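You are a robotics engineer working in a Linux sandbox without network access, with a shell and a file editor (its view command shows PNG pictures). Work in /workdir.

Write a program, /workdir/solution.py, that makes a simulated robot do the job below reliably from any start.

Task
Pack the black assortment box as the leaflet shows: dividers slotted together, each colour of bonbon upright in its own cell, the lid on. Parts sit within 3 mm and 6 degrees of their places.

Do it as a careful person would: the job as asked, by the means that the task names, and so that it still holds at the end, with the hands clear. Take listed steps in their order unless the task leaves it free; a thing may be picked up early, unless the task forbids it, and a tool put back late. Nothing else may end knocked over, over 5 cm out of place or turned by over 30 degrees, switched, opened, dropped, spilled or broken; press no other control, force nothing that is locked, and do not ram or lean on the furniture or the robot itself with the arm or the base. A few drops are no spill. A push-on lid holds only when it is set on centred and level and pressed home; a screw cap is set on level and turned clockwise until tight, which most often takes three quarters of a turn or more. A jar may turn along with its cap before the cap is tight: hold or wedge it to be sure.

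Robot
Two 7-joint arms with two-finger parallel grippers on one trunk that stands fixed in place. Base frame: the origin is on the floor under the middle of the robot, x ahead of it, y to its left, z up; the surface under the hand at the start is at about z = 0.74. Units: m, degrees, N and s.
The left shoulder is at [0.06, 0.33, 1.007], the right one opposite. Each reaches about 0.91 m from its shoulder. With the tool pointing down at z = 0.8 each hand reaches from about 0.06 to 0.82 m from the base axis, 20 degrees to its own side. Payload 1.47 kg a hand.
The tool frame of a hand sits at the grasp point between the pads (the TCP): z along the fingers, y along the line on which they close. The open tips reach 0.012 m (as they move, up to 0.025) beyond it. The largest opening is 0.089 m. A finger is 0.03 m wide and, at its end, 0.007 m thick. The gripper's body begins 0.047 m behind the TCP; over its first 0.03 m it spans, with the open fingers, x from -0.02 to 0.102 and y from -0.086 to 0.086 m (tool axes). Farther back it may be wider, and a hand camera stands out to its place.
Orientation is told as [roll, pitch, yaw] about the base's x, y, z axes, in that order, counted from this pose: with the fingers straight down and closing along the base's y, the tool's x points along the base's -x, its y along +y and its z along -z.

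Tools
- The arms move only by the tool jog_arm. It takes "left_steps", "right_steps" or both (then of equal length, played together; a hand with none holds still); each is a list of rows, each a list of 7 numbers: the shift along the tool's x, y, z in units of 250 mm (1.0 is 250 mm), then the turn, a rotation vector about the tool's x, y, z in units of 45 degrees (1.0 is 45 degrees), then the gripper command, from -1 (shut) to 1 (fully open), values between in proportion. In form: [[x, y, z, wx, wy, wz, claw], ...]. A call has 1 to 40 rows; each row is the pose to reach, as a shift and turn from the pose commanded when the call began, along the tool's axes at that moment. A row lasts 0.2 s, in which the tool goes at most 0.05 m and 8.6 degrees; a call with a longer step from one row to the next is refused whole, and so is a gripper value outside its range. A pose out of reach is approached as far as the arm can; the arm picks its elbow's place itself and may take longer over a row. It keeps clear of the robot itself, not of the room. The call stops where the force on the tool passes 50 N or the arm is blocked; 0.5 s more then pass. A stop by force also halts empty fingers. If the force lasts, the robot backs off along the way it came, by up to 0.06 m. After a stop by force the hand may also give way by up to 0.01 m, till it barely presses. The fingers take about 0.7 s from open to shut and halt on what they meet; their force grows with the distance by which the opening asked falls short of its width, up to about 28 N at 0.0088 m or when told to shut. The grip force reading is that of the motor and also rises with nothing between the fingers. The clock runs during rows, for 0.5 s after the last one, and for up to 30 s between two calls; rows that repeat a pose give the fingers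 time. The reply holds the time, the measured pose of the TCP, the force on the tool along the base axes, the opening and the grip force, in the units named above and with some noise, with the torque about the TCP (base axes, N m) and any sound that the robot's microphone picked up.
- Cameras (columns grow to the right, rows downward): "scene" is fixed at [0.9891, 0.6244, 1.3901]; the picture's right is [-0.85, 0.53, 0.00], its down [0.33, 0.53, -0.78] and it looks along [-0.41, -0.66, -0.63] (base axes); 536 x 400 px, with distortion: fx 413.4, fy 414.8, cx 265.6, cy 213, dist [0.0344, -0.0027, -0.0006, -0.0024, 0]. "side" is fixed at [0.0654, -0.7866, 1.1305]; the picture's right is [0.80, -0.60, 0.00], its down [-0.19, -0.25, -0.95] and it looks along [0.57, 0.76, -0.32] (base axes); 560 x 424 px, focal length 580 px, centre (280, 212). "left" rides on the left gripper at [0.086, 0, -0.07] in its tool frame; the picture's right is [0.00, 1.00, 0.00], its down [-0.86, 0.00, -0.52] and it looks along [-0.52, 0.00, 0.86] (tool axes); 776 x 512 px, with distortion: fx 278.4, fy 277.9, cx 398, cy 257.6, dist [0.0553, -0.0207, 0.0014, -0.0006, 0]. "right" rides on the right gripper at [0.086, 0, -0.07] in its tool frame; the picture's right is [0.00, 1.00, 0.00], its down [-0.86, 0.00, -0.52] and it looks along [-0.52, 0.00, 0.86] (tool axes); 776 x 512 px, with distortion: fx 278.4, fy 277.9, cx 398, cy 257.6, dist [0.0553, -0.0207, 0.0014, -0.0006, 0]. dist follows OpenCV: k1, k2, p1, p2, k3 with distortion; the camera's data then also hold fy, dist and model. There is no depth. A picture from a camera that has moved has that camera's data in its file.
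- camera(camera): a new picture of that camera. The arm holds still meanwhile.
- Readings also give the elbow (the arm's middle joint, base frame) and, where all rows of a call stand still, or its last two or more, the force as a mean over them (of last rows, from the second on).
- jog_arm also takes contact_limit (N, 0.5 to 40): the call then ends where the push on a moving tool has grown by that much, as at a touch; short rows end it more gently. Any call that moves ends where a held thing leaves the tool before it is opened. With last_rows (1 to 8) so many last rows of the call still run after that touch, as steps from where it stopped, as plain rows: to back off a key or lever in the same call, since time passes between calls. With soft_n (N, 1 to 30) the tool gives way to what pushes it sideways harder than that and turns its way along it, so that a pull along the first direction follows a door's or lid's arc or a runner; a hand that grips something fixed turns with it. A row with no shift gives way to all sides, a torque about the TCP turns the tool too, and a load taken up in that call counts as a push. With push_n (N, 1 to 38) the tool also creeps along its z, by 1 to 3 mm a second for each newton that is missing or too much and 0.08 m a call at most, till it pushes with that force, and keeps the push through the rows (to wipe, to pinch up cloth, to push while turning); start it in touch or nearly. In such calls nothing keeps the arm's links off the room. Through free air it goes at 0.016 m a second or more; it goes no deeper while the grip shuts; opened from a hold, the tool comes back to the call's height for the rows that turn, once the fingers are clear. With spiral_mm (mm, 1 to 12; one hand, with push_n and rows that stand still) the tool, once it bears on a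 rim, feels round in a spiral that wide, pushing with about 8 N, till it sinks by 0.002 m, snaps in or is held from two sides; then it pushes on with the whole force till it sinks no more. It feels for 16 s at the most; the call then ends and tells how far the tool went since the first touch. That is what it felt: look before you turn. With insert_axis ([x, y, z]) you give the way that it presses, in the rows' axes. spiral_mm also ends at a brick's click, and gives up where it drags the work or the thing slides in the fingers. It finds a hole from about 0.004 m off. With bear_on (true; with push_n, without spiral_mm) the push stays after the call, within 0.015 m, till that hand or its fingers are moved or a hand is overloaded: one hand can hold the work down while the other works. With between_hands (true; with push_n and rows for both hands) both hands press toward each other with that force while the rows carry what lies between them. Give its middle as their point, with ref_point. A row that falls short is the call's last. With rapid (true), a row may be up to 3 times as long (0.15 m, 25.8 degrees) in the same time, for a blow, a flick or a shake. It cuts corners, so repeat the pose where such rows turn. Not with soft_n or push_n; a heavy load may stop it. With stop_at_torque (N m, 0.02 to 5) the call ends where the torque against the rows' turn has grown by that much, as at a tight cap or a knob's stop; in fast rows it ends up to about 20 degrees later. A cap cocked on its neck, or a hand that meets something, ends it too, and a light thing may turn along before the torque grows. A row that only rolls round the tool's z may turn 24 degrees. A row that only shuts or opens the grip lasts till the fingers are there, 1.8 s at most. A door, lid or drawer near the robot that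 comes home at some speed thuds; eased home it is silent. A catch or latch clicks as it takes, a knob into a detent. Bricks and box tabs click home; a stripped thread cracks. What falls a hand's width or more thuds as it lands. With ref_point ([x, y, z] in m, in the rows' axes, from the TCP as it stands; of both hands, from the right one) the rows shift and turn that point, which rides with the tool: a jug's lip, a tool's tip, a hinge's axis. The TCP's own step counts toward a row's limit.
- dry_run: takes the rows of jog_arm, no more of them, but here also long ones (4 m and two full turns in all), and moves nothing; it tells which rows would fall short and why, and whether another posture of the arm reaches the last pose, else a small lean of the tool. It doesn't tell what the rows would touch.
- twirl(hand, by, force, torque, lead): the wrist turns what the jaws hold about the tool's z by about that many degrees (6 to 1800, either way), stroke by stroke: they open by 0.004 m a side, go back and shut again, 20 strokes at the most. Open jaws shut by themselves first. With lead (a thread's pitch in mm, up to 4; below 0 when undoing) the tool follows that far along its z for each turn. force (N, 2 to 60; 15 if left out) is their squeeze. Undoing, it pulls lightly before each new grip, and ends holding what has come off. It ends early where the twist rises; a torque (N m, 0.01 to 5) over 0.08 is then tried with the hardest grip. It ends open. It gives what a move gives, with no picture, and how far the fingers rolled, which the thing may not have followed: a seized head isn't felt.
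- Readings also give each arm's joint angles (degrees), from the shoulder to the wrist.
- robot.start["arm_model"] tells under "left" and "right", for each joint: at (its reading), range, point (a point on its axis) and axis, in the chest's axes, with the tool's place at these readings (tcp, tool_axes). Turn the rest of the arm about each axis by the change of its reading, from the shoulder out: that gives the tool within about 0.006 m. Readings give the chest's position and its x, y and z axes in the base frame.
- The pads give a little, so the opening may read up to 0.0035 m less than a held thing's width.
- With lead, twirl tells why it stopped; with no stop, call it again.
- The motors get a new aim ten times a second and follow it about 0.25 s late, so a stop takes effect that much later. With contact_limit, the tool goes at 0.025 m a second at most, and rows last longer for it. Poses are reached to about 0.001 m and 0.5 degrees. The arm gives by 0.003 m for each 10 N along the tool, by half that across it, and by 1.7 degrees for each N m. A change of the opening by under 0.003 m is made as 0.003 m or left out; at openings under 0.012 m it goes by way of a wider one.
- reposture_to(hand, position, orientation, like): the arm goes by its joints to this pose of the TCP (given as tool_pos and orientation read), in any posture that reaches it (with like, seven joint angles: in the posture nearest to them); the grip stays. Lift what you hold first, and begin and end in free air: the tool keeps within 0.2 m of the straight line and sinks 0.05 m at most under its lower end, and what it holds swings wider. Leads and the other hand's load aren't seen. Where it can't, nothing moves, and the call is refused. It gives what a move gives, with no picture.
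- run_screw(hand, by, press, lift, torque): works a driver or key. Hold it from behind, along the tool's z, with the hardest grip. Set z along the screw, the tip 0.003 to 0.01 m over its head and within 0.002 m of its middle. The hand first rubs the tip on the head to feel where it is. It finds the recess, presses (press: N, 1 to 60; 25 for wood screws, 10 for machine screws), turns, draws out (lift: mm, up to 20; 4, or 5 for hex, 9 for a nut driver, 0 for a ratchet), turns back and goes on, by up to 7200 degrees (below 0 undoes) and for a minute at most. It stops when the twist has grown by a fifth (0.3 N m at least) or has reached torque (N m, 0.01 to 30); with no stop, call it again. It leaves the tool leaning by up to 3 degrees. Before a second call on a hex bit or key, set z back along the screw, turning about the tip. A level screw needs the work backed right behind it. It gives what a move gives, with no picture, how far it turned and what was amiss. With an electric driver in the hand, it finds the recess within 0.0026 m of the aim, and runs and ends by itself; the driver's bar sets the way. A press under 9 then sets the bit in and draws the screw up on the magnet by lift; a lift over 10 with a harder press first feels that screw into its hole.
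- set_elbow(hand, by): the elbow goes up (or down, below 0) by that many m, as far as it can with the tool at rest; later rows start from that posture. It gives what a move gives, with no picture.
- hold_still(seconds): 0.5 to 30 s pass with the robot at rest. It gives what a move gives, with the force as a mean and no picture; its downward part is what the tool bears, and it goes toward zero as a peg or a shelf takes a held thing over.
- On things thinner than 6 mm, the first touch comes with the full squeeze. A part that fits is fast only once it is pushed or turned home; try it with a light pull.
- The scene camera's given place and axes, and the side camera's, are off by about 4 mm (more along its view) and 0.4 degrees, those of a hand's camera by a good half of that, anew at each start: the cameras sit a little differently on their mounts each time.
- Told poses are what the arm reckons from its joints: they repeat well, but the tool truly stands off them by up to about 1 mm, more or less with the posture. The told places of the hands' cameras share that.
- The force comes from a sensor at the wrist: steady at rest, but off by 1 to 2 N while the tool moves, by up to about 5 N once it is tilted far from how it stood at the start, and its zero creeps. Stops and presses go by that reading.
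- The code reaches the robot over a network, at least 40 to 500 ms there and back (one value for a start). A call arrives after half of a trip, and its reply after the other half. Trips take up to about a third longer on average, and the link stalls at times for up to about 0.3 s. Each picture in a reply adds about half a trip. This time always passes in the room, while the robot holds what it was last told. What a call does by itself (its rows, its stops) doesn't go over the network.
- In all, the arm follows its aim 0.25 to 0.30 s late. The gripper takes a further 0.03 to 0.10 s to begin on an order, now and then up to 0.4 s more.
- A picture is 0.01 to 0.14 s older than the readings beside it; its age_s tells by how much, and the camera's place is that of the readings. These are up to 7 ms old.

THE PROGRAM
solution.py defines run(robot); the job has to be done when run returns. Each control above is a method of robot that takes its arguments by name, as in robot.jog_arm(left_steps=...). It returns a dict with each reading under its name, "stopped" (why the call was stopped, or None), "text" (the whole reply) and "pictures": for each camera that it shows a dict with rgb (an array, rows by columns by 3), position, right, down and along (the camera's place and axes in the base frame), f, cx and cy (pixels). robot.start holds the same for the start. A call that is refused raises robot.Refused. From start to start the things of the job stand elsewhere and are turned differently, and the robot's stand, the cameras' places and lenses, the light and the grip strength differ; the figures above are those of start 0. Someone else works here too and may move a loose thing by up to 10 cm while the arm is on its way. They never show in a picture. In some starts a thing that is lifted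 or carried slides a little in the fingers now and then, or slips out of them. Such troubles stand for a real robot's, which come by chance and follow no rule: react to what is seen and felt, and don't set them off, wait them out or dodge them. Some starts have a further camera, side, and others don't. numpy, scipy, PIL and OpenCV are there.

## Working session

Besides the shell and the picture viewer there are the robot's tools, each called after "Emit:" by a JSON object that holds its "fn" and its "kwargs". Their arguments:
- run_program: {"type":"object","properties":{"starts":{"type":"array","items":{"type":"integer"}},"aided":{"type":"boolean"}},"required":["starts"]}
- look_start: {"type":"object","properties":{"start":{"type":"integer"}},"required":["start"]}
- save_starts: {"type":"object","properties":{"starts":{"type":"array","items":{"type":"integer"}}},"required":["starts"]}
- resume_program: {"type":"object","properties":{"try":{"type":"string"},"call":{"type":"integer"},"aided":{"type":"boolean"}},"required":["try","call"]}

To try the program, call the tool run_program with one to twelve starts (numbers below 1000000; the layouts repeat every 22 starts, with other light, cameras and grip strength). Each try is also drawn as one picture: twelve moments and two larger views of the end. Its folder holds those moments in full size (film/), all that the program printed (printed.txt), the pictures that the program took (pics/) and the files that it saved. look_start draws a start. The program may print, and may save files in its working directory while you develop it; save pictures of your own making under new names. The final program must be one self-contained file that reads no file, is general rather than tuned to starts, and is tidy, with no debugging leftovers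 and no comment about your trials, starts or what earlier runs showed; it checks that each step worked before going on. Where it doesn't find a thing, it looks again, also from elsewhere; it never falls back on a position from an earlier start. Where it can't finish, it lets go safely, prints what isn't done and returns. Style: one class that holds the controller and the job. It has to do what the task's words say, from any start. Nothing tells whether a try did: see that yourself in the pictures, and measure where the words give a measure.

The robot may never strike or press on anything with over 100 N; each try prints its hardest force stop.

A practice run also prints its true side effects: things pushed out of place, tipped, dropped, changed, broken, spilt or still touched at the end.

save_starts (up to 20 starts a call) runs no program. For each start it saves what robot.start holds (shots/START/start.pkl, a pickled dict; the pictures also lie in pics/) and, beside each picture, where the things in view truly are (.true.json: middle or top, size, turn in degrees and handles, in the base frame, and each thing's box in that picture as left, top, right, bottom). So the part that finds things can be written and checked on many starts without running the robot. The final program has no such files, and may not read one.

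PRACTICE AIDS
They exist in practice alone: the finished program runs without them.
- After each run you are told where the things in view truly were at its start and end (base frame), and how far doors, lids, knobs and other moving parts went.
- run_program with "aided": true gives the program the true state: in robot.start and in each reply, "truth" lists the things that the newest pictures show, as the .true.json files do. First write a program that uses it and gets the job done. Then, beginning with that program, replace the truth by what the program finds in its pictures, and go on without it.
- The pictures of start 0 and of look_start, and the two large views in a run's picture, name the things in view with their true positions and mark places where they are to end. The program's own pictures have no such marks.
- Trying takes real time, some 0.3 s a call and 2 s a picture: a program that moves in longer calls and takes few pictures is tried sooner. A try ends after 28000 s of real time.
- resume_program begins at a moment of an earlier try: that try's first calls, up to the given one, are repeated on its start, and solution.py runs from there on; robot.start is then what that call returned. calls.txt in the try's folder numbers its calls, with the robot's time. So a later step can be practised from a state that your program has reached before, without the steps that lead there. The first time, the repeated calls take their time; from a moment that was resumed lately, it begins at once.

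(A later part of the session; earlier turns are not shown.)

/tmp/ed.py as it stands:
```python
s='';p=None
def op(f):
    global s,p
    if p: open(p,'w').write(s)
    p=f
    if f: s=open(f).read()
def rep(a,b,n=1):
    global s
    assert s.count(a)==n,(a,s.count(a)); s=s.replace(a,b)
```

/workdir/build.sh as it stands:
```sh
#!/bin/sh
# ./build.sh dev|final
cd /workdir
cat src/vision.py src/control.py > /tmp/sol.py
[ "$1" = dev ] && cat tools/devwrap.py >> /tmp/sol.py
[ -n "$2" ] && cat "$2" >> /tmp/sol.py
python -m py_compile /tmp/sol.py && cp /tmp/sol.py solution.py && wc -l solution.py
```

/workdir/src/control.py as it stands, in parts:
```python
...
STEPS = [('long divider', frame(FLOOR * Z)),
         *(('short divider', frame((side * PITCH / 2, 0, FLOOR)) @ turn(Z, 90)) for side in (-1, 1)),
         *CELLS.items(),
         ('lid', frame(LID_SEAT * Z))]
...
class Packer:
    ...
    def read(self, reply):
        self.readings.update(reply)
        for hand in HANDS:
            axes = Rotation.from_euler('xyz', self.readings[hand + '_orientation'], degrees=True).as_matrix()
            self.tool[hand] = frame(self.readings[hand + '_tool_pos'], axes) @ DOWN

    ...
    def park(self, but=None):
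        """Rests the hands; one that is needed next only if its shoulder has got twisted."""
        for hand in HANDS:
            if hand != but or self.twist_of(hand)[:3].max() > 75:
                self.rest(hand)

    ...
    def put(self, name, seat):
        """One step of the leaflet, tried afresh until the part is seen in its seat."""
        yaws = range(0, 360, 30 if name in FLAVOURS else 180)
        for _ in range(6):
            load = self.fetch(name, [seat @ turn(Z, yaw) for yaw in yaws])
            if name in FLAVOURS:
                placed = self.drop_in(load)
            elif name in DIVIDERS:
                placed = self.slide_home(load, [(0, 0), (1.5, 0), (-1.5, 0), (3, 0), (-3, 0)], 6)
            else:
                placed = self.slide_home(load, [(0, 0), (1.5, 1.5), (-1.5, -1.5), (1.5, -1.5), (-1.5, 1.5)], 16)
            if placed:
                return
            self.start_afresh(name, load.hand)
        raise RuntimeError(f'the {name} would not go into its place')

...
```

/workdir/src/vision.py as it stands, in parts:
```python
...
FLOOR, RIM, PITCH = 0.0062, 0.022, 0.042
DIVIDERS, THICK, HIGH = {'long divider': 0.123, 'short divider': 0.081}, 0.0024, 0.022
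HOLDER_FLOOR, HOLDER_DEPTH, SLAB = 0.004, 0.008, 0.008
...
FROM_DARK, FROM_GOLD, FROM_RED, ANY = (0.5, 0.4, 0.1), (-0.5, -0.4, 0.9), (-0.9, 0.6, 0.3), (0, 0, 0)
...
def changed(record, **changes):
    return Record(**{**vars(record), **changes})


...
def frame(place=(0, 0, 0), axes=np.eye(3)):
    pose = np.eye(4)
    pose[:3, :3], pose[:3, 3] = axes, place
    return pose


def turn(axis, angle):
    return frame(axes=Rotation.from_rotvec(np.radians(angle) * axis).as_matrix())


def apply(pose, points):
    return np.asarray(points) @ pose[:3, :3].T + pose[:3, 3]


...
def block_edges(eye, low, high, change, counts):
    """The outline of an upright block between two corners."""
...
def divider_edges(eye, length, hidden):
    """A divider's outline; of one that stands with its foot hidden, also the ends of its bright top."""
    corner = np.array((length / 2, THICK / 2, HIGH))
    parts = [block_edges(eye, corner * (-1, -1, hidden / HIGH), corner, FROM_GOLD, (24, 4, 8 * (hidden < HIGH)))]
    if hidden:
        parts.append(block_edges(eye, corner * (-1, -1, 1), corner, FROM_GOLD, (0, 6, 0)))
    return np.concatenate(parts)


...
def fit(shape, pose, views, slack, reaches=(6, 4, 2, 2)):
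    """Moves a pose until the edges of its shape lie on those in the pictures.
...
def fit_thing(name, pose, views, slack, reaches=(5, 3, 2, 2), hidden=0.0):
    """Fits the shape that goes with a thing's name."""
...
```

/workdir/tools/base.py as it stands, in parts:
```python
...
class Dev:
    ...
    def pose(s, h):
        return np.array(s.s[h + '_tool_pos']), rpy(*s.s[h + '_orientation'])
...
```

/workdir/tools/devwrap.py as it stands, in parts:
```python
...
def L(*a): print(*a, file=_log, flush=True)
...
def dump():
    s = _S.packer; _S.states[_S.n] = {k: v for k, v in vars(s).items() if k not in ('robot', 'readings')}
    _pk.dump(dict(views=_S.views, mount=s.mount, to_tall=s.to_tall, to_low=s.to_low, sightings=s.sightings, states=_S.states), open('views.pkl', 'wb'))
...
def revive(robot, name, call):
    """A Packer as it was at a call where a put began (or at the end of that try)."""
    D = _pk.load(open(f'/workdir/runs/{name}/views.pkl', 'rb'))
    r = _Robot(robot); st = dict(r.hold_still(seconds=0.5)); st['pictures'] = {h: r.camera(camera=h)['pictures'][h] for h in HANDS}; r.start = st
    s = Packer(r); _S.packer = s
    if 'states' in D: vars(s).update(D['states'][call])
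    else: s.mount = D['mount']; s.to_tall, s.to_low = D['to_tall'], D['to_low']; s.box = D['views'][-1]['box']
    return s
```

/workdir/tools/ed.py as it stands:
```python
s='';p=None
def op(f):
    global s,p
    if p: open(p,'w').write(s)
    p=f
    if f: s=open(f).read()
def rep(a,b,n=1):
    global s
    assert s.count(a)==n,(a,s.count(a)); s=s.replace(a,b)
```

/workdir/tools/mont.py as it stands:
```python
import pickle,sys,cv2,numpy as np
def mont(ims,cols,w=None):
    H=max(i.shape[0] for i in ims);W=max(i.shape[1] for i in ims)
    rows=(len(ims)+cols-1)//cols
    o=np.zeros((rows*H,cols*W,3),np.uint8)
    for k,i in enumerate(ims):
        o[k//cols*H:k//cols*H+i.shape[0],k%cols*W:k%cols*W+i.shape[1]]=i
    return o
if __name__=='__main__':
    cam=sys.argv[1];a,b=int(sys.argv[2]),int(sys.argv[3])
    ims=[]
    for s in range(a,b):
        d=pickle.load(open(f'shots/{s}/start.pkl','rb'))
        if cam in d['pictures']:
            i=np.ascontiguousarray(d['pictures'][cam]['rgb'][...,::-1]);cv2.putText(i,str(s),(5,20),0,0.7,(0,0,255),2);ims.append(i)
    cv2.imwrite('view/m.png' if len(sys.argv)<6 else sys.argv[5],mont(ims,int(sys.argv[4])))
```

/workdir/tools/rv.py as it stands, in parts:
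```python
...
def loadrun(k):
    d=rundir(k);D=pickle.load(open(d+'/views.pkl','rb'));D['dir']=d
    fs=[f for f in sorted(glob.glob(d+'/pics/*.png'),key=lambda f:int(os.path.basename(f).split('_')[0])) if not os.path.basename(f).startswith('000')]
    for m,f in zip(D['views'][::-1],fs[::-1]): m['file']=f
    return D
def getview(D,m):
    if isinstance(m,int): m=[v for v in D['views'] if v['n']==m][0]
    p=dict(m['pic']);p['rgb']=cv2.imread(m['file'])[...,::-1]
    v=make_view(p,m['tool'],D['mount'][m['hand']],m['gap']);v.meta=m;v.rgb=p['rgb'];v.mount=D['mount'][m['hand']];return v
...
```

View /workdir/view/a.png

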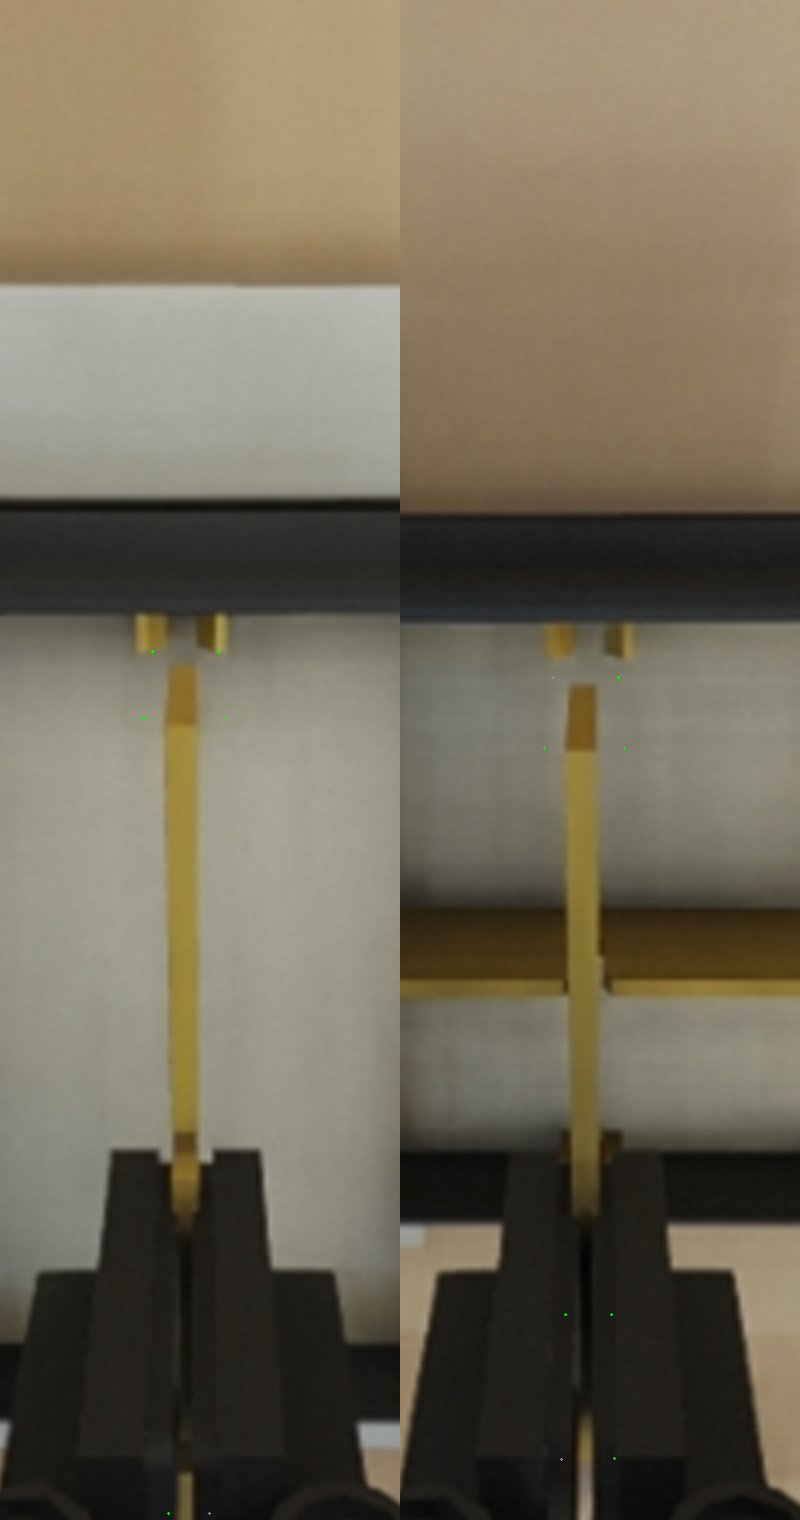

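```bash
cd /workdir && cat > /tmp/ins.py <<'E'
import re,sys,glob
for f in sorted(sum([glob.glob(f'runs/{a}*/log.txt') for a in sys.argv[1:]],[])):
    out=[]
    for l in open(f):
        if l.startswith('== PUT'): out.append('\n  '+l.split()[2])
        m=re.match(r'\d+ t\d+ slide_home (\w) \[(.*?)\] e\[(.*?)\]\S+ F\[(.*?)\].*stopped in row (\d+)',l)
        if m: out.append(f"{m[1]}[{m[2]}] ez{m[3].split()[2]} F[{m[4]}]")
    print(f,' '.join(o for o in out if not re.match(r'\n  (ch|lim|lem|co|ap|es)',o))[:1100])
E
python /tmp/ins.py 014 015_start13 015_start20 015_start21
```

```text
runs/014_start11/log.txt 
  long l[604.0 110.4 781.0] ez4.0 F[0.4 0.2 0.0] l[604.4 110.6 781.1] ez14.1 F[-0.1 0.4 0.4] l[603.7 113.1 783.8] ez9.5 F[-0.1 0.3 0.6] l[603.8 113.2 783.3] ez13.5 F[0.1 0.1 0.3] 
  short l[584.7 131.2 780.9] ez3.9 F[0.2 0.5 0.4] l[585.2 131.1 780.9] ez14.0 F[0.7 0.5 -0.1] 
  short l[585.1 88.4 781.1] ez5.2 F[0.6 0.5 0.1] l[585.1 88.4 781.1] ez14.0 F[0.3 0.6 0.0] 
  lid l[593.2 109.8 807.1] ez5.7 F[0.0 0.3 0.3] l[593.3 109.8 807.1] ez14.0 F[-0.5 0.5 0.8]
runs/014_start24/log.txt 
  long l[654.1 58.1 781.6] ez4.1 F[0.2 0.0 1.0] l[654.6 58.1 781.3] ez13.7 F[-0.2 0.2 0.9] l[654.6 60.8 782.1] ez6.4 F[0.2 0.2 0.9] l[654.6 60.8 782.0] ez13.9 F[-0.3 0.3 1.3] l[653.0 62.2 781.1] ez4.2 F[-0.4 0.3 1.2] l[653.5 62.1 780.8] ez13.7 F[-0.3 0.5 1.1] 
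  short l[635.6 80.7 780.9] ez4.5 F[0.2 -0.1 0.7] l[635.7 80.6 780.9] ez14.0 F[0.0 -0.2 0.9] 
  short l[636.8 38.1 794.8] ez18.3 F[-0.3 0.1 0.5] l[635.5 38.3 781.1] ez4.5 F[-0.4 -0.2 1.2] l[635.7 38.2 781.1] ez14.0 F[-0.3 -0.1 1.1] 
  lid l[649.8 59.4 807.3] ez5.4 F[-0.1 -1.3 0.4] l[650.0 58.9 807.5] ez14.2 F[-0.7 -1.1 1.6]
runs/014_start3/log.txt 
  long l[652.7 56.1 780.2] ez4.3 F[0.1 -0.1 0.3] l[653.0 56.2 780.2] ez14.0 F[0.0 0.0 0.2] 
  short l[636.4 79.9 781.6] ez5.8 F[0.0 0.0 0.6] l[636.3 79.9 781.6] ez14.0 F[-0.2 0.1 0.5] 
  short l[635.9 36.5 793.6] ez18.6 F[-0.1 0.2 0.5] l[635.0 37.1 780.4] ez5.3 F[0.4 -0.3 0.4] l[635.1 36.9 780.4] ez14.0 F[0.2 0.0 0.5]
runs/014_start37/log.txt 
  long l[653.7 -38.7 782.0] ez4.7 F[-0.1 0.0 0.5] l[653.3 -38.6 782.0] ez14.0 F[0.3 -0.1 0.2] 
  short l[635.2 -19.3 781.8] ez4.2 F[0.3 -0.1 0.4] l[635.3 -19.4 781.8] ez14.0 F[0.0 0.1 0.5] 
  short l[636.4 -61.8 795.2] ez18.0 F[-0.3 0.0 0.0] l[635.0 -62.0 780.9] ez3.5 F[0.3 0.0 0.6] l[635.0 -62.0 780.9] ez14.0 F[0.1 0.2 0.7] 
  lid l[642.5 -41.4 808.0] ez5.0 F[0.4 0.3 0.7] l[643.5 -42.1 808.4] ez14.4 F[-0.2 0.2 1.3]
runs/015_start13/log.txt 
  long l[604.9 8.5 781.0] ez4.0 F[0.1 -0.1 0.3] l[605.1 8.4 781.0] ez14.0 F[-0.1 -0.1 -0.1] 
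  short l[586.1 31.0 795.3] ez17.8 F[-0.4 -0.3 -0.1] l[585.6 29.9 781.8] ez4.4 F[-0.3 -0.3 0.4] l[585.8 29.8 781.8] ez14.0 F[-0.2 -0.2 0.2] 
  short l[586.6 -11.7 795.6] ez18.4 F[-0.8 -0.1 0.7] l[586.1 -11.1 781.7] ez4.3 F[-0.2 0.0 0.9] l[586.1 -11.2 781.5] ez13.8 F[-0.6 0.1 0.5]
runs/015_start20/log.txt 
  long l[603.4 7.1 780.9] ez4.3 F[-0.9 0.6 0.0] l[604.2 6.7 781.1] ez14.2 F[-0.1 0.1 0.6] l[604.0 11.4 780.9] ez4.4 F[0.1 0.1 1.0] l[604.1 11.5 780.5] ez13.6 F[-0.2 0.7 0.4] 
  short l[587.3 29.5 781.5] ez4.6 F[-0.3 0.4 0.5] l[587.3 29.4 781.5] ez14.0 F[-0.6 0.1 0.7] 
  short l[587.0 -12.6 795.2] ez18.4 F[-1.0 0.2 0.3] l[586.0 -12.9 781.4] ez4.4 F[-0.8 0.0 0.2] l[585.8 -13.0 781.4] ez14.0 F[-0.8 0.3 1.2]
runs/015_start21/log.txt 
  long l[654.0 -39.8 780.9] ez4.4 F[-0.2 0.3 0.3] l[653.9 -40.0 780.8] ez13.9 F[-0.1 0.3 0.7] 
  short l[637.5 -21.0 796.0] ez20.0 F[-0.2 0.1 0.6] l[635.1 -20.6 779.9] ez4.1 F[0.2 0.1 0.8] l[635.2 -20.7 779.9] ez14.0 F[0.2 0.0 0.2] 
  short
```

```bash
cd /workdir && cat > /tmp/c.py <<'E'
exec(open('/workdir/tools/rv.py').read())
R=[]
for r in sorted(os.listdir('runs')):
    if r[:3] not in('012','014','015'): continue
    D=loadrun(r);k=0
    for m in D['views']:
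        if 'carry' not in m['who'] and 'slide_home' not in m['who'] or m['gap']>.004 or m['gap']<.001: continue
        T=[t for t in m['truth'] if ' divider' in t['name'] and t['centre'][2]>.78]; B=[t for t in m['truth'] if 'box' in t['name']]
        if not T or not B: continue
        k+=1
        if k>5: break
        t=T[0];v=getview(D,m);name=t['name'];L=DIVIDERS[name]
        box=fit_thing('box',m['box'],[v],(2.5,2.5,.8,0,0,.8),(7,4,2,2)).pose
        tool=v.tool; off=(box[:3,3]-B[0]['centre'])*(1,1,0)
        c=apply(inv(tool),np.array(t['centre'])+off)
        if abs(tool[2,0])>.02: continue
        held=frame((c[0],0,c[2]+.011))@turn(X,180)
        vv=[changed(v,camera=v.mount)]
        def sh(kind):
            def f(eye):
                e=[block_edges(eye,(-L/2,-THICK/2,0),(L/2,THICK/2,HIGH),FROM_GOLD,(24,4*(kind=='bottom'),0))]
                if kind=='top': e.append(block_edges(eye,(-L/2,-THICK/2,HIGH),(L/2,THICK/2,HIGH),(-.5,-.6,0),(0,6,0)))
                return np.concatenate(e)
            return f
        o=[fit(sh(kd),held,vv,(3,.3,.01,0,0,.3),(5,3,2,2)).pose[0,3]-c[0] for kd in('bottom','top')]
        R.append([name[0]=='l',*np.array(o)*1e3,c[2]*1e3]);print(r,m['n'],name,np.round(R[-1],1))
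R=np.array(R)
for l in(0,1): print(l,R[R[:,0]==l].mean(0),np.median(R[R[:,0]==l],0),R[R[:,0]==l].std(0))
E
python /tmp/c.py | tail -32
```

```text
014_start24 66 short divider [ 0.  -0.6 -0.  23.9]
014_start24 79 short divider [ 0.  -0.8 -0.3 24.2]
014_start3 17 long divider [ 1.  -0.8 -0.1 22.9]
014_start3 30 short divider [ 0.  -1.1 -0.5 23.9]
014_start3 43 short divider [ 0.  -0.6  0.1 23. ]
014_start3 47 short divider [ 0.  -0.6  0.1 22.7]
014_start37 32 short divider [ 0.  -0.6  0.3 24.8]
014_start37 45 short divider [ 0.  -0.6  0.1 23.6]
014_start37 49 short divider [ 0.  -0.9 -0.2 23.7]
015_start13 17 long divider [ 1.  -1.4 -0.8 23.9]
015_start13 37 short divider [ 0.  -1.  -0.4 25. ]
015_start13 41 short divider [ 0.  -1.3 -0.7 24.2]
015_start13 56 short divider [ 0.  -1.4 -0.7 25.3]
015_start13 60 short divider [ 0.  -1.1 -0.3 24.8]
015_start15 32 short divider [ 0.  -0.4  0.5 23.4]
015_start15 36 short divider [ 0.  -0.6  0.3 23.8]
015_start15 40 short divider [ 0.  -0.3  0.5 23.8]
015_start15 54 short divider [ 0.  -0.2  0.3 22.8]
015_start20 18 long divider [ 1.  -0.9 -0.3 24. ]
015_start20 37 long divider [ 1.  -0.7  0.2 22.2]
015_start20 51 short divider [ 0.  -0.8 -0.2 24.5]
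015_start20 65 short divider [ 0.  -0.7  0.  24.7]
015_start20 69 short divider [ 0.  -0.8 -0.1 25. ]
015_start21 31 short divider [ 0.  -0.5  0.2 22.3]
015_start21 35 short divider [ 0.  -0.2  0.4 22.7]
015_start3 17 long divider [ 1.  -1.2 -0.5 23.3]
015_start3 31 short divider [ 0.  -0.5  0.2 24. ]
015_start3 35 short divider [ 0.  -0.8 -0.1 23.4]
015_start3 39 short divider [ 0.  -1.  -0.4 24.3]
015_start3 53 short divider [ 0.  -1.3 -0.7 23.2]
0 [ 0.     -0.7271 -0.0415 23.8874] [ 0.     -0.6657 -0.0356 23.9203] [0.     0.3725 0.4043 0.7733]
1 [ 1.     -0.7925  0.0291 23.8007] [ 1.     -0.7749 -0.0792 23.9664] [0.     0.3626 0.5914 0.8325]
```

```bash
cd /workdir && python - <<'E'
exec(open('tools/ed.py').read())
op('src/vision.py')
rep('''    """A divider's outline; of one that stands with its foot hidden, also the ends of its bright top."""
    corner = np.array((length / 2, THICK / 2, HIGH))
    parts = [block_edges(eye, corner * (-1, -1, hidden / HIGH), corner, FROM_GOLD, (24, 4, 8 * (hidden < HIGH)))]
    if hidden:
        parts.append(block_edges(eye, corner * (-1, -1, 1), corner, FROM_GOLD, (0, 6, 0)))
    return np.concatenate(parts)
''','''    """A divider's outline with its bevelled foot; where the foot is hidden, also the ends of its bright top."""
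    corner = np.array((length / 2, THICK / 2, HIGH))
    edges = block_edges(eye, corner * (-1, -1, hidden / HIGH), corner, FROM_GOLD, (24, 4, 8 * (hidden < HIGH)))
    edges[:, 0, 0] *= np.interp(edges[:, 0, 2], (0, 0.001), (1 - 2 * BEVEL / length, 1))
    return np.r_[edges, block_edges(eye, corner * (-1, -1, 1), corner, FROM_GOLD, (0, 6, 0))] if hidden else edges
''')
rep("DIVIDERS, THICK, HIGH = {'long divider': 0.123, 'short divider': 0.081}, 0.0024, 0.022","DIVIDERS = {'long divider': 0.123, 'short divider': 0.081}\nTHICK, HIGH, BEVEL = 0.0024, 0.022, 0.0007")
op('src/control.py')
rep("[(0, 0), (1.5, 0), (-1.5, 0), (3, 0), (-3, 0)]","[(0, 0), (1.1, 0), (-1.1, 0), (2.4, 0), (-2.4, 0)]")
op('tools/devwrap.py')
s+='''
def go_on(robot, name, call, upto=10, prepare=None):
    try:
        s = revive(robot, name, call)
        if prepare: prepare(s)
        for nm, seat in STEPS[len(s.done):upto]:
            s.put(nm, seat); s.done.append((nm, seat))
        s.park()
    except Exception: L('!!', _tb.format_exc()); print(_tb.format_exc()[-300:])
    dump()
'''
op(None)
E
echo "def run(robot): go_on(robot, '015_start21', 42, 3)" > /tmp/x.py; ./build.sh dev /tmp/x.py; cat > tools/lg.sh <<'E'
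#!/bin/sh
# compact log view: lg.sh run [awk-from-pattern]
awk -v p="${2:-.}" '$0~p{f=1} f' /workdir/runs/$1/log.txt | sed 's/the commanded pose.*//; s/stopped in row [0-9]* ([a-z]* hand): the force on the tool changed by as much as was asked/TOUCH/' | grep -v ' LOOK ' | grep -v 'park/rest' | cut -c1-${3:-190}
E
chmod +x tools/lg.sh
```

```text
1400 solution.py
```

Emit:
{"fn": "resume_program", "kwargs": {"try": "015_start21", "call": 42, "aided": true}}

```text
start 21: the program ran to its end; ended at 90 s after 6 calls; force stops 0; side effects: none; picture: runs/016_start21/film.png
truly, at the start (base frame, m): long divider middle [0.585, 0.163, 0.755], turned -64.0 degrees; short divider middle [0.513, 0.127, 0.755], turned -64.0 degrees; short divider middle [0.549, 0.145, 0.755], turned -64.0 degrees; lemon bonbon middle [0.798, -0.366, 0.753], turned 33.0 degrees; espresso bonbon middle [0.69, -0.164, 0.757], turned 113.0 degrees; cherry bonbon middle [0.737, -0.382, 0.753], turned -131.0 degrees; apricot bonbon middle [0.44, -0.159, 0.753], turned -164.0 degrees; coconut bonbon middle [0.503, -0.308, 0.753], turned -156.0 degrees; lime bonbon middle [0.497, -0.092, 0.753], turned 48.0 degrees; clear gift lid middle [0.823, 0.305, 0.766], turned 128.0 degrees; divider holder middle [0.549, 0.145, 0.746], turned -64.0 degrees; rose bonbon middle [0.602, -0.258, 0.761], turned -90.0 degrees; assortment box middle [0.653, -0.04, 0.751], turned -90.0 degrees; marble slab middle [0.633, -0.285, 0.744], turned -90.0 degrees; blueberry bonbon middle [0.664, -0.312, 0.761], turned -90.0 degrees
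truly, at the end (base frame, m): long divider middle [0.654, -0.041, 0.757], turned -90.0 degrees; short divider middle [0.654, -0.02, 0.757], turned -1.0 degrees; short divider middle [0.549, 0.145, 0.755], turned -64.0 degrees; lemon bonbon middle [0.798, -0.366, 0.753], turned 33.0 degrees; espresso bonbon middle [0.69, -0.164, 0.757], turned 113.0 degrees; cherry bonbon middle [0.737, -0.382, 0.753], turned -131.0 degrees; apricot bonbon middle [0.44, -0.159, 0.753], turned -164.0 degrees; coconut bonbon middle [0.503, -0.308, 0.753], turned -156.0 degrees; lime bonbon middle [0.497, -0.092, 0.753], turned 48.0 degrees; clear gift lid middle [0.823, 0.305, 0.766], turned 128.0 degrees; divider holder middle [0.549, 0.145, 0.746], turned -64.0 degrees; assortment box middle [0.654, -0.041, 0.751], turned -90.0 degrees; rose bonbon middle [0.602, -0.258, 0.761], turned -90.0 degrees; leaflet middle [0.929, -0.073, 0.873], turned -77.0 degrees; marble slab middle [0.633, -0.285, 0.744], turned -90.0 degrees
081, in confirm
    seen = refine(thing, [view], (8, 5, 3, 2))
  File "solution.py", line 359, in refine
    slack = (3, 3, 0.8, 0, 0, 3) if thing.hidden else (3, 3, 3, 2, 2, 3)
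                                    ^^^^^^^^^^^^
AttributeError: 'types.SimpleNamespace' object has no attribute 'hidden'
```

```bash
cd /workdir && python - <<'E'
exec(open('tools/ed.py').read())
op('tools/devwrap.py')
rep("    return s\n","    for t in s.sightings: t.hidden = getattr(t, 'hidden', 0.008 * getattr(t, 'in_holder', 0))\n    return s\n")
op(None)
E
./build.sh dev /tmp/x.py
```

```text
1401 solution.py
```

Emit:
{"fn": "resume_program", "kwargs": {"try": "015_start21", "call": 42, "aided": true}}

```text
start 21: the program ran to its end; ended at 119 s after 19 calls; force stops 0; side effects: none; picture: runs/017_start21/film.png
truly, at the start (base frame, m): long divider middle [0.585, 0.163, 0.755], turned -64.0 degrees; short divider middle [0.513, 0.127, 0.755], turned -64.0 degrees; short divider middle [0.549, 0.145, 0.755], turned -64.0 degrees; lemon bonbon middle [0.798, -0.366, 0.753], turned 33.0 degrees; espresso bonbon middle [0.69, -0.164, 0.757], turned 113.0 degrees; cherry bonbon middle [0.737, -0.382, 0.753], turned -131.0 degrees; apricot bonbon middle [0.44, -0.159, 0.753], turned -164.0 degrees; coconut bonbon middle [0.503, -0.308, 0.753], turned -156.0 degrees; lime bonbon middle [0.497, -0.092, 0.753], turned 48.0 degrees; clear gift lid middle [0.823, 0.305, 0.766], turned 128.0 degrees; divider holder middle [0.549, 0.145, 0.746], turned -64.0 degrees; rose bonbon middle [0.602, -0.258, 0.761], turned -90.0 degrees; assortment box middle [0.653, -0.04, 0.751], turned -90.0 degrees; marble slab middle [0.633, -0.285, 0.744], turned -90.0 degrees; blueberry bonbon middle [0.664, -0.312, 0.761], turned -90.0 degrees
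truly, at the end (base frame, m): long divider middle [0.654, -0.041, 0.757], turned -90.0 degrees; short divider middle [0.654, -0.02, 0.757], turned 0.0 degrees; short divider middle [0.655, -0.062, 0.757], turned 180.0 degrees; lemon bonbon middle [0.798, -0.366, 0.753], turned 33.0 degrees; espresso bonbon middle [0.69, -0.164, 0.757], turned 113.0 degrees; cherry bonbon middle [0.737, -0.382, 0.753], turned -131.0 degrees; apricot bonbon middle [0.44, -0.159, 0.753], turned -164.0 degrees; coconut bonbon middle [0.503, -0.308, 0.753], turned -156.0 degrees; lime bonbon middle [0.497, -0.092, 0.753], turned 48.0 degrees; clear gift lid middle [0.823, 0.305, 0.766], turned 128.0 degrees; rose bonbon middle [0.602, -0.258, 0.761], turned -90.0 degrees; marble slab middle [0.633, -0.285, 0.744], turned -90.0 degrees; blueberry bonbon middle [0.664, -0.312, 0.761], turned -90.0 degrees; divider holder middle [0.549, 0.145, 0.746], turned -64.0 degrees
```

```bash
cd /workdir && tools/lg.sh 017_start21 | head -90
```

```text
== PUT short divider at call 3
   PLAN short divider [550 143 743] lean 0 right yaw -64 tilt -0 cost 1.78 crowd 1.99 room 0.194 twist 73 spare 0.049
5 t90 go_on/take/travel r [556.7 125.9 828.5] e[-1.6 0.3 0.3]0.5 F[0.0 0.1 0.1] g20.0/0.1 q[54 -19 -81]
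   FIT confirm short divider [549.6 143.9 743.3] y116.0 l0.0 d[-0.3 0.8 0.4][0.0 0.0 0.4] 0.95/80 TRUE [549 145 755] y-64 t0
7 t93 go_on/take r [557.7 126.0 778.9] e[-0.5 -0.4 0.4]0.5 F[-0.4 0.2 0.1] g20.0/0.0 q[54 -18 -82]
   FIT study short divider [549.6 143.7 743.1] y116.0 l0.0 d[0.0 -0.2 -0.2][0.0 -0.0 -0.0] 0.95/160 TRUE [549 145 755] y-64 t0
9 t96 go_on/take/close_on/set_gap r [557.7 126.1 779.0] e[-0.3 -0.2 0.4]0.4 F[0.0 0.1 0.3] g2.4/24.3 q[53 -18 -82]
10 t101 go_on/slide_home/carry/travel r [634.9 -63.7 816.3] e[-0.3 0.3 0.2]0.3 F[-0.2 0.2 0.1] g2.4/24.4 q[54 -41 6]
   HELD short divider true-thought(tool) [0.8 -0.8 -1.5] tilt 0 vs 0
   FIT carry short divider [20.1 0.1 35.9] y0.0 l179.7 d[0.9 0.1 -0.1][0.0 -0.0 -0.0] 0.89/41 
   FIT refit_box box [654.2 -42.2 739.3] y-90.3 l0.0 d[-0.5 0.9 -0.7][0.0 0.0 0.0] 0.96/153 TRUE [654 -41 751] y-90 t0
12 t103 go_on/slide_home r [633.4 -62.5 802.9] e[-0.4 0.6 0.7]0.3 F[-0.4 0.2 0.3] g2.4/23.9 q[54 -40 6]
13 t107 go_on/slide_home r [634.4 -62.8 781.1] e[0.6 0.3 4.9]0.3 F[-0.4 0.2 0.7] g2.4/24.7 q[53 -39 6] TOUCH; 
14 t109 go_on/slide_home r [634.5 -62.7 781.1] e[0.1 0.1 14.0]0.1 F[-0.4 0.3 0.0] g2.4/24.7 q[53 -39 6] TOUCH; 
15 t110 go_on/slide_home/let_go/set_gap r [633.4 -62.7 781.2] e[-1.1 0.0 0.1]0.1 F[-0.3 0.4 -0.3] g14.0/0.0 q[53 -39 6]
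16 t112 go_on/slide_home/let_go r [633.4 -63.0 826.0] e[-0.9 -0.5 -0.1]0.1 F[-0.7 0.2 -0.1] g14.0/0.0 q[54 -40 7]
17 t114 go_on/slide_home/is_seated/look_down/travel r [589.0 -33.9 849.9] e[-0.3 -0.7 -0.2]0.3 F[-0.5 -0.2 0.0] g14.0/0.1 q[74 -48 14]
   FIT refit_box box [654.7 -42.3 739.7] y-90.1 l0.0 d[0.5 -0.1 -0.3][0.0 -0.0 0.2] 1.00/148 TRUE [654 -41 751] y-90 t0
   FIT is_seated short divider [654.9 -63.2 745.2] y-0.4 l0.8 d[0.3 0.1 -0.8][0.0 0.8 -0.3] 1.00/68 TRUE [655 -62 757] y180 t0
```

```bash
cd /workdir && echo "def run(robot): go_on(robot, '015_start21', 42, 3)" > /tmp/x.py; ./build.sh dev /tmp/x.py
```

```text
1401 solution.py
```

Emit:
{"fn": "resume_program", "kwargs": {"try": "015_start21", "call": 95, "aided": true}}

```text
start 21: the program ran to its end; ended at 296 s after 41 calls; force stops 2, the hardest at 99 N; side effects: none; picture: runs/018_start21/film.png
truly, at the start (base frame, m): long divider middle [0.585, 0.163, 0.755], turned -64.0 degrees; short divider middle [0.513, 0.127, 0.755], turned -64.0 degrees; short divider middle [0.549, 0.145, 0.755], turned -64.0 degrees; lemon bonbon middle [0.798, -0.366, 0.753], turned 33.0 degrees; espresso bonbon middle [0.69, -0.164, 0.757], turned 113.0 degrees; cherry bonbon middle [0.737, -0.382, 0.753], turned -131.0 degrees; apricot bonbon middle [0.44, -0.159, 0.753], turned -164.0 degrees; coconut bonbon middle [0.503, -0.308, 0.753], turned -156.0 degrees; lime bonbon middle [0.497, -0.092, 0.753], turned 48.0 degrees; clear gift lid middle [0.823, 0.305, 0.766], turned 128.0 degrees; divider holder middle [0.549, 0.145, 0.746], turned -64.0 degrees; rose bonbon middle [0.602, -0.258, 0.761], turned -90.0 degrees; assortment box middle [0.653, -0.04, 0.751], turned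 -90.0 degrees; marble slab middle [0.633, -0.285, 0.744], turned -90.0 degrees; blueberry bonbon middle [0.664, -0.312, 0.761], turned -90.0 degrees
truly, at the end (base frame, m): long divider middle [0.654, -0.041, 0.757], turned -90.0 degrees; short divider middle [0.654, -0.02, 0.757], turned 0.0 degrees; short divider middle [0.654, -0.062, 0.757], turned 179.0 degrees; lemon bonbon middle [0.798, -0.366, 0.753], turned 33.0 degrees; espresso bonbon middle [0.69, -0.164, 0.757], turned 113.0 degrees; cherry bonbon middle [0.737, -0.382, 0.753], turned -131.0 degrees; apricot bonbon middle [0.44, -0.159, 0.753], turned -164.0 degrees; coconut bonbon middle [0.503, -0.308, 0.753], turned -156.0 degrees; lime bonbon middle [0.497, -0.092, 0.753], turned 48.0 degrees; clear gift lid middle [0.823, 0.305, 0.766], turned 128.0 degrees; rose bonbon middle [0.602, -0.258, 0.761], turned -90.0 degrees; marble slab middle [0.633, -0.285, 0.744], turned -90.0 degrees; blueberry bonbon middle [0.664, -0.312, 0.761], turned -90.0 degrees; divider holder middle [0.549, 0.145, 0.746], turned -64.0 degrees
```

```bash
cd /workdir && tools/lg.sh 018_start21 | head -70
```

```text
== PUT short divider at call 3
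   PLAN short divider [550 143 743] lean 0 right yaw -64 tilt -0 cost 1.78 crowd 1.99 room 0.194 twist 73 spare 0.049
5 !! REPOSTURE left [-4.3, -30.2, -44.9, 101.4, -32.7, 106.0, -32.4] stopped (left hand): the force on the tool passed its limit at 99 N (the readings are from after the stop); 
6 t216 go_on/take/travel r [471.5 -22.0 902.2] e[-86.8 -147.6 74.0]112.8 F[-0.4 0.2 0.2] g20.0/0.0 q[149 -84 -150] stops so far: 2, the hardest at 99 N
7 t224 go_on/take/travel/rest r [377.9 -459.9 978.8] e[-2.1 0.1 -1.2]0.3 F[-0.8 0.2 0.1] g20.0/0.1 q[51 -55 16] stops so far: 2, the hardest at 99 N
8 t230 go_on/take/travel r [559.0 125.2 829.2] e[0.7 -0.4 1.0]0.2 F[-0.7 -0.2 0.3] g20.0/0.1 q[44 -3 -74] stops so far: 2, the hardest at 99 N
   FIT confirm short divider [549.9 143.1 742.9] y115.6 l0.0 d[0.0 0.0 0.0][-0.0 0.0 0.0] 0.00/0 TRUE [654 -21 757] y0 t0
   !! take failed short divider
   !! search short divider
11 t242 go_on/locate/search/look_down/travel l [457.5 74.3 879.3] e[-1.2 -1.4 -0.8]0.6 F[0.5 -0.4 0.0] g14.0/0.0 q[1 37 85] stops so far: 2, the hardest at 99 N
13 t244 go_on/locate/search/look_down/travel l [528.5 145.4 879.2] e[-0.2 -0.3 -0.9]0.5 F[0.1 -0.3 -0.1] g14.0/0.0 q[-5 31 74] stops so far: 2, the hardest at 99 N
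   FIT refit_box box [655.1 -42.0 740.8] y-90.3 l0.0 d[0.4 1.1 0.8][0.0 -0.0 0.1] 0.60/93 TRUE [654 -41 751] y-90 t0
16 t252 go_on/locate/survey l [499.5 259.8 979.3] e[-0.5 -0.2 -0.7]0.2 F[0.4 -0.5 0.2] g14.0/0.1 q[-6 14 8] stops so far: 2, the hardest at 99 N
16 t252 go_on/locate/survey r [499.6 -260.5 979.6] e[-0.4 -0.5 -0.4]0.2 F[-0.5 0.1 0.1] g20.0/0.1 q[27 -17 10] stops so far: 2, the hardest at 99 N
19 t256 go_on/locate/survey l [539.9 240.1 979.8] e[-0.1 0.1 -0.2]0.3 F[0.6 -0.4 0.0] g14.0/0.2 q[-6 17 15] stops so far: 2, the hardest at 99 N
19 t256 go_on/locate/survey r [540.1 -240.4 980.0] e[0.1 -0.4 0.0]0.1 F[-0.5 0.1 -0.4] g20.0/0.0 q[25 -13 23] stops so far: 2, the hardest at 99 N
22 t259 go_on/locate/survey l [650.6 330.6 1009.9] e[0.6 0.6 -0.1]0.3 F[0.8 -0.6 -0.2] g14.0/0.0 q[-10 10 1] stops so far: 2, the hardest at 99 N
22 t259 go_on/locate/survey r [650.5 -330.2 1008.8] e[0.5 -0.2 -1.2]0.2 F[-0.4 0.2 -0.5] g20.0/0.1 q[21 -21 -2] stops so far: 2, the hardest at 99 N
   FIT fallen short divider [660.4 -60.5 754.5] y9.3 l7.7 d[0.0 0.0 0.0][0.0 -0.0 0.0] 0.89/150 TRUE [657 -62 768] y-170 t7
   PLAN short divider [660 -61 754] lean 8 right yaw -170 tilt 7 cost 2.68 crowd 2.39 room 0.086 twist -14 spare 0.085
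26 t270 go_on/take/travel r [669.2 -61.4 841.7] e[-0.0 1.0 0.3]0.1 F[-0.1 0.1 0.2] g20.0/0.0 q[32 -11 9] stops so far: 2, the hardest at 99 N
   FIT confirm short divider [658.3 -62.7 755.4] y9.3 l7.7 d[-2.1 -2.2 1.0][-0.3 -0.2 0.0] 1.00/72 TRUE [657 -62 768] y-170 t7
28 t274 go_on/take r [673.1 -61.9 793.4] e[0.1 -0.4 0.5]0.4 F[-0.1 -0.1 0.2] g20.0/0.1 q[31 -10 8] stops so far: 2, the hardest at 99 N
   FIT study short divider [658.9 -62.7 757.0] y9.3 l8.2 d[0.6 -0.0 1.5][-0.2 -0.5 -0.0] 1.00/144 TRUE [657 -62 768] y-170 t7
30 t275 go_on/take/close_on/settle r [673.3 -62.0 794.0] e[0.0 -0.6 -0.6]0.1 F[0.1 0.0 0.1] g20.0/0.1 q[32 -10 9] stops so far: 2, the hardest at 99 N
31 t277 go_on/take/close_on/set_gap r [673.3 -61.6 794.2] e[0.0 -0.2 -0.4]0.1 F[0.0 0.2 0.2] g2.4/24.4 q[32 -10 9] stops so far: 2, the hardest at 99 N
32 t278 go_on/slide_home/carry/travel r [674.0 -64.5 814.6] e[0.0 -0.3 -0.5]0.3 F[0.0 0.3 0.0] g2.4/24.4 q[31 -12 18] stops so far: 2, the hardest at 99 N
   HELD short divider true-thought(tool) [0.3 -1.6 -0.9] tilt 1 vs 0
   FIT carry short divider [-19.4 0.3 34.3] y-0.4 l180.0 d[-0.0 0.3 -0.6][0.0 0.0 0.4] 0.90/38 
   FIT refit_box box [654.3 -42.4 739.2] y-90.1 l0.0 d[-0.4 0.7 -0.8][0.0 -0.0 0.2] 0.90/121 TRUE [654 -41 751] y-90 t0
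34 t280 go_on/slide_home r [673.7 -63.2 800.6] e[-0.0 0.1 -0.0]0.3 F[-0.6 0.4 0.3] g2.4/24.2 q[31 -12 19] stops so far: 2, the hardest at 99 N
35 t284 go_on/slide_home r [673.9 -63.0 780.9] e[0.2 0.3 6.3]0.3 F[-0.5 0.3 0.4] g2.4/24.4 q[31 -12 19] stops so far: 2, the hardest at 99 N TOUCH; 
36 t286 go_on/slide_home r [673.8 -62.9 780.8] e[-0.1 0.1 13.9]0.0 F[-0.2 0.2 0.2] g2.4/24.6 q[31 -12 19] stops so far: 2, the hardest at 99 N TOUCH; 
37 t287 go_on/slide_home/let_go/set_gap r [673.8 -62.9 780.8] e[0.0 0.0 0.0]0.0 F[-0.1 0.3 -0.1] g14.0/0.0 q[31 -12 19] stops so far: 2, the hardest at 99 N
38 t289 go_on/slide_home/let_go r [673.7 -62.9 826.0] e[0.1 0.1 0.2]0.0 F[-0.4 0.4 0.2] g14.0/0.0 q[31 -12 19] stops so far: 2, the hardest at 99 N
39 t291 go_on/slide_home/is_seated/look_down/travel r [588.9 -33.5 850.1] e[-0.5 -0.1 -0.0]0.3 F[-0.3 0.2 -0.1] g14.0/0.0 q[47 -18 32] stops so far: 2, the hardest at 99 N
   FIT refit_box box [654.9 -42.1 739.5] y-90.1 l0.0 d[0.6 0.3 -0.5][0.0 -0.0 0.1] 1.00/148 TRUE [654 -41 751] y-90 t0
   FIT is_seated short divider [655.1 -63.0 745.1] y-0.7 l0.0 d[0.2 0.0 -0.7][0.0 -0.0 -0.6] 1.00/68 TRUE [654 -62 757] y179 t0
```

```bash
cd /workdir && head -7 runs/018_start21/log.txt | cut -c1-260; python - <<'E'
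exec(open('tools/ed.py').read())
op('tools/devwrap.py')
rep("vars(s).update(D['states'][call])","vars(s).update({k: v for k, v in D['states'][call].items() if k not in ('aim', 'tool', 'gap', 'loads')})")
op(None)
E
./build.sh dev /tmp/x.py
```

```text
== PUT short divider at call 3
   PLAN short divider [550 143 743] lean 0 right yaw -64 tilt -0 cost 1.78 crowd 1.99 room 0.194 twist 73 spare 0.049
4 t206 go_on/park/rest l [91.8 694.4 1180.8] e[-288.2 234.4 200.8]25.4 F[-3.4 -7.2 3.3] g8.0/0.1 q[-7 -45 -35] stops so far: 1, the hardest at 83 N stopped in row 15 (left hand): the force on the tool passed its limit at 83 N (the readings are from after the s
5 !! REPOSTURE left [-4.3, -30.2, -44.9, 101.4, -32.7, 106.0, -32.4] stopped (left hand): the force on the tool passed its limit at 99 N (the readings are from after the stop); the commanded pose is now the measured one
6 t216 go_on/take/travel r [471.5 -22.0 902.2] e[-86.8 -147.6 74.0]112.8 F[-0.4 0.2 0.2] g20.0/0.0 q[149 -84 -150] stops so far: 2, the hardest at 99 N
7 t224 go_on/take/travel/rest r [377.9 -459.9 978.8] e[-2.1 0.1 -1.2]0.3 F[-0.8 0.2 0.1] g20.0/0.1 q[51 -55 16] stops so far: 2, the hardest at 99 N
8 t230 go_on/take/travel r [559.0 125.2 829.2] e[0.7 -0.4 1.0]0.2 F[-0.7 -0.2 0.3] g20.0/0.1 q[44 -3 -74] stops so far: 2, the hardest at 99 N
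1401 solution.py
```

Emit:
{"fn": "resume_program", "kwargs": {"try": "015_start21", "call": 95, "aided": true}}

```text
start 21: the program ran to its end; ended at 273 s after 37 calls; force stops 0; side effects: none; picture: runs/019_start21/film.png
truly, at the start (base frame, m): long divider middle [0.585, 0.163, 0.755], turned -64.0 degrees; short divider middle [0.513, 0.127, 0.755], turned -64.0 degrees; short divider middle [0.549, 0.145, 0.755], turned -64.0 degrees; lemon bonbon middle [0.798, -0.366, 0.753], turned 33.0 degrees; espresso bonbon middle [0.69, -0.164, 0.757], turned 113.0 degrees; cherry bonbon middle [0.737, -0.382, 0.753], turned -131.0 degrees; apricot bonbon middle [0.44, -0.159, 0.753], turned -164.0 degrees; coconut bonbon middle [0.503, -0.308, 0.753], turned -156.0 degrees; lime bonbon middle [0.497, -0.092, 0.753], turned 48.0 degrees; clear gift lid middle [0.823, 0.305, 0.766], turned 128.0 degrees; divider holder middle [0.549, 0.145, 0.746], turned -64.0 degrees; rose bonbon middle [0.602, -0.258, 0.761], turned -90.0 degrees; assortment box middle [0.653, -0.04, 0.751], turned -90.0 degrees; marble slab middle [0.633, -0.285, 0.744], turned -90.0 degrees; blueberry bonbon middle [0.664, -0.312, 0.761], turned -90.0 degrees
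truly, at the end (base frame, m): long divider middle [0.654, -0.041, 0.757], turned -90.0 degrees; short divider middle [0.655, -0.02, 0.757], turned 0.0 degrees; short divider middle [0.654, -0.062, 0.757], turned 179.0 degrees; lemon bonbon middle [0.798, -0.366, 0.753], turned 33.0 degrees; espresso bonbon middle [0.69, -0.164, 0.757], turned 113.0 degrees; cherry bonbon middle [0.737, -0.382, 0.753], turned -131.0 degrees; apricot bonbon middle [0.44, -0.159, 0.753], turned -164.0 degrees; coconut bonbon middle [0.503, -0.308, 0.753], turned -156.0 degrees; lime bonbon middle [0.497, -0.092, 0.753], turned 48.0 degrees; clear gift lid middle [0.823, 0.305, 0.766], turned 128.0 degrees; rose bonbon middle [0.602, -0.258, 0.761], turned -90.0 degrees; marble slab middle [0.633, -0.285, 0.744], turned -90.0 degrees; blueberry bonbon middle [0.664, -0.312, 0.761], turned -90.0 degrees; divider holder middle [0.549, 0.145, 0.746], turned -64.0 degrees
```

```bash
cd /workdir && tools/lg.sh 019_start21 | sed 's/go_on.//' | grep -v survey | head -70
```

```text
== PUT short divider at call 3
   PLAN short divider [550 143 743] lean 0 right yaw -64 tilt -0 cost 1.78 crowd 1.99 room 0.194 twist 73 spare 0.049
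4 t209 take/travel r [557.4 127.0 828.0] e[-0.9 1.4 -0.2]0.4 F[-0.8 0.2 -0.2] g20.0/0.0 q[57 -24 -83]
   FIT confirm short divider [549.9 143.1 742.9] y115.6 l0.0 d[0.0 0.0 0.0][-0.0 0.0 0.0] 0.00/0 TRUE [654 -21 757] y0 t0
   !! take failed short divider
   !! search short divider
7 t219 locate/search/look_down/travel l [449.9 107.8 880.4] e[-0.1 -0.3 0.3]0.2 F[0.0 -0.1 0.3] g88.8/0.0 q[25 6 44]
9 t221 locate/search/look_down/travel l [520.0 178.5 880.2] e[0.0 0.4 0.1]0.2 F[0.1 -0.3 0.1] g88.8/0.0 q[20 -0 28]
   FIT refit_box box [655.0 -43.0 739.8] y-90.3 l0.0 d[0.3 0.1 -0.2][0.0 -0.0 0.0] 0.85/53 TRUE [654 -41 751] y-90 t0
   FIT fallen short divider [660.2 -60.8 754.8] y9.5 l7.5 d[0.0 0.0 0.0][0.0 -0.0 0.0] 0.90/151 TRUE [657 -62 768] y-170 t7
   PLAN short divider [660 -61 755] lean 7 right yaw -170 tilt 7 cost 2.52 crowd 2.22 room 0.086 twist -14 spare 0.084
22 t247 take/travel r [670.1 -62.1 840.8] e[0.5 1.0 -0.9]0.4 F[-0.1 0.2 0.0] g20.0/0.1 q[46 -31 -1]
   FIT confirm short divider [658.3 -62.6 755.4] y9.3 l7.6 d[-1.9 -1.8 0.7][-0.5 -0.2 -0.1] 1.00/72 TRUE [657 -62 768] y-170 t7
24 t251 take r [673.9 -61.8 792.3] e[0.8 -0.4 -0.5]0.2 F[-0.4 0.2 0.4] g20.0/0.1 q[46 -30 -3]
   FIT study short divider [659.0 -62.9 756.9] y9.4 l8.0 d[0.7 -0.4 1.4][-1.4 -0.7 0.1] 1.00/144 TRUE [657 -62 768] y-170 t7
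26 t252 take/close_on/settle r [673.0 -60.7 793.9] e[-0.3 0.3 -0.6]0.3 F[-0.5 0.0 0.0] g20.0/0.1 q[47 -31 -1]
27 t254 take/close_on/set_gap r [673.5 -61.0 793.8] e[0.2 -0.0 -0.7]0.3 F[-0.3 0.0 0.0] g2.4/24.8 q[47 -31 -1]
28 t255 slide_home/carry/travel r [674.3 -65.1 813.9] e[0.1 -0.9 -0.8]0.5 F[-0.6 0.1 -0.4] g2.4/24.4 q[43 -32 11]
   HELD short divider true-thought(tool) [-0.6 -1.6 -1.3] tilt 1 vs 0
   FIT carry short divider [-20.3 0.3 33.7] y-0.4 l179.9 d[-0.7 0.3 -0.8][0.0 0.0 0.4] 0.88/37 
   FIT refit_box box [654.0 -42.5 739.3] y-90.1 l0.0 d[-0.7 0.6 -0.7][0.0 -0.0 0.2] 0.91/123 TRUE [654 -41 751] y-90 t0
30 t257 slide_home r [675.2 -63.3 800.0] e[0.9 0.2 -0.2]0.2 F[-0.4 0.2 -0.2] g2.4/24.6 q[43 -32 10]
31 t261 slide_home r [674.4 -63.6 780.7] e[0.1 -0.1 6.5]0.3 F[-0.1 0.0 0.4] g2.4/24.8 q[42 -31 10] TOUCH; 
32 t263 slide_home r [674.8 -63.4 780.6] e[0.4 0.2 13.9]0.1 F[-0.8 -0.1 0.6] g2.4/24.3 q[42 -30 10] TOUCH; 
33 t264 slide_home/let_go/set_gap r [674.8 -63.4 780.5] e[0.0 0.0 -0.1]0.1 F[-0.5 0.1 -0.1] g14.0/0.2 q[42 -30 10]
34 t266 slide_home/let_go r [674.1 -63.5 825.1] e[-0.8 0.1 -0.5]0.1 F[-0.6 0.2 -0.3] g14.0/0.1 q[42 -31 11]
35 t268 slide_home/is_seated/look_down/travel r [588.6 -33.5 849.4] e[-0.5 0.0 -0.7]0.3 F[-0.4 0.3 -0.1] g14.0/0.0 q[68 -41 18]
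   FIT refit_box box [654.9 -42.0 739.6] y-90.1 l0.0 d[0.9 0.6 -0.4][0.0 -0.0 0.1] 1.00/148 TRUE [654 -41 751] y-90 t0
   FIT is_seated short divider [655.1 -63.0 745.2] y-0.7 l0.2 d[0.3 -0.0 -0.6][0.0 0.2 -0.6] 1.00/68 TRUE [654 -62 757] y179 t0
```

```bash
cd /workdir && echo "def run(robot): go_on(robot, '013_start10', 0, 10)" > /tmp/x.py; ./build.sh dev /tmp/x.py; tail -2 runs/013_start10/calls.txt | cut -c1-200
```

```text
1401 solution.py
100 227.7 s camera
101 228.3 s camera
```

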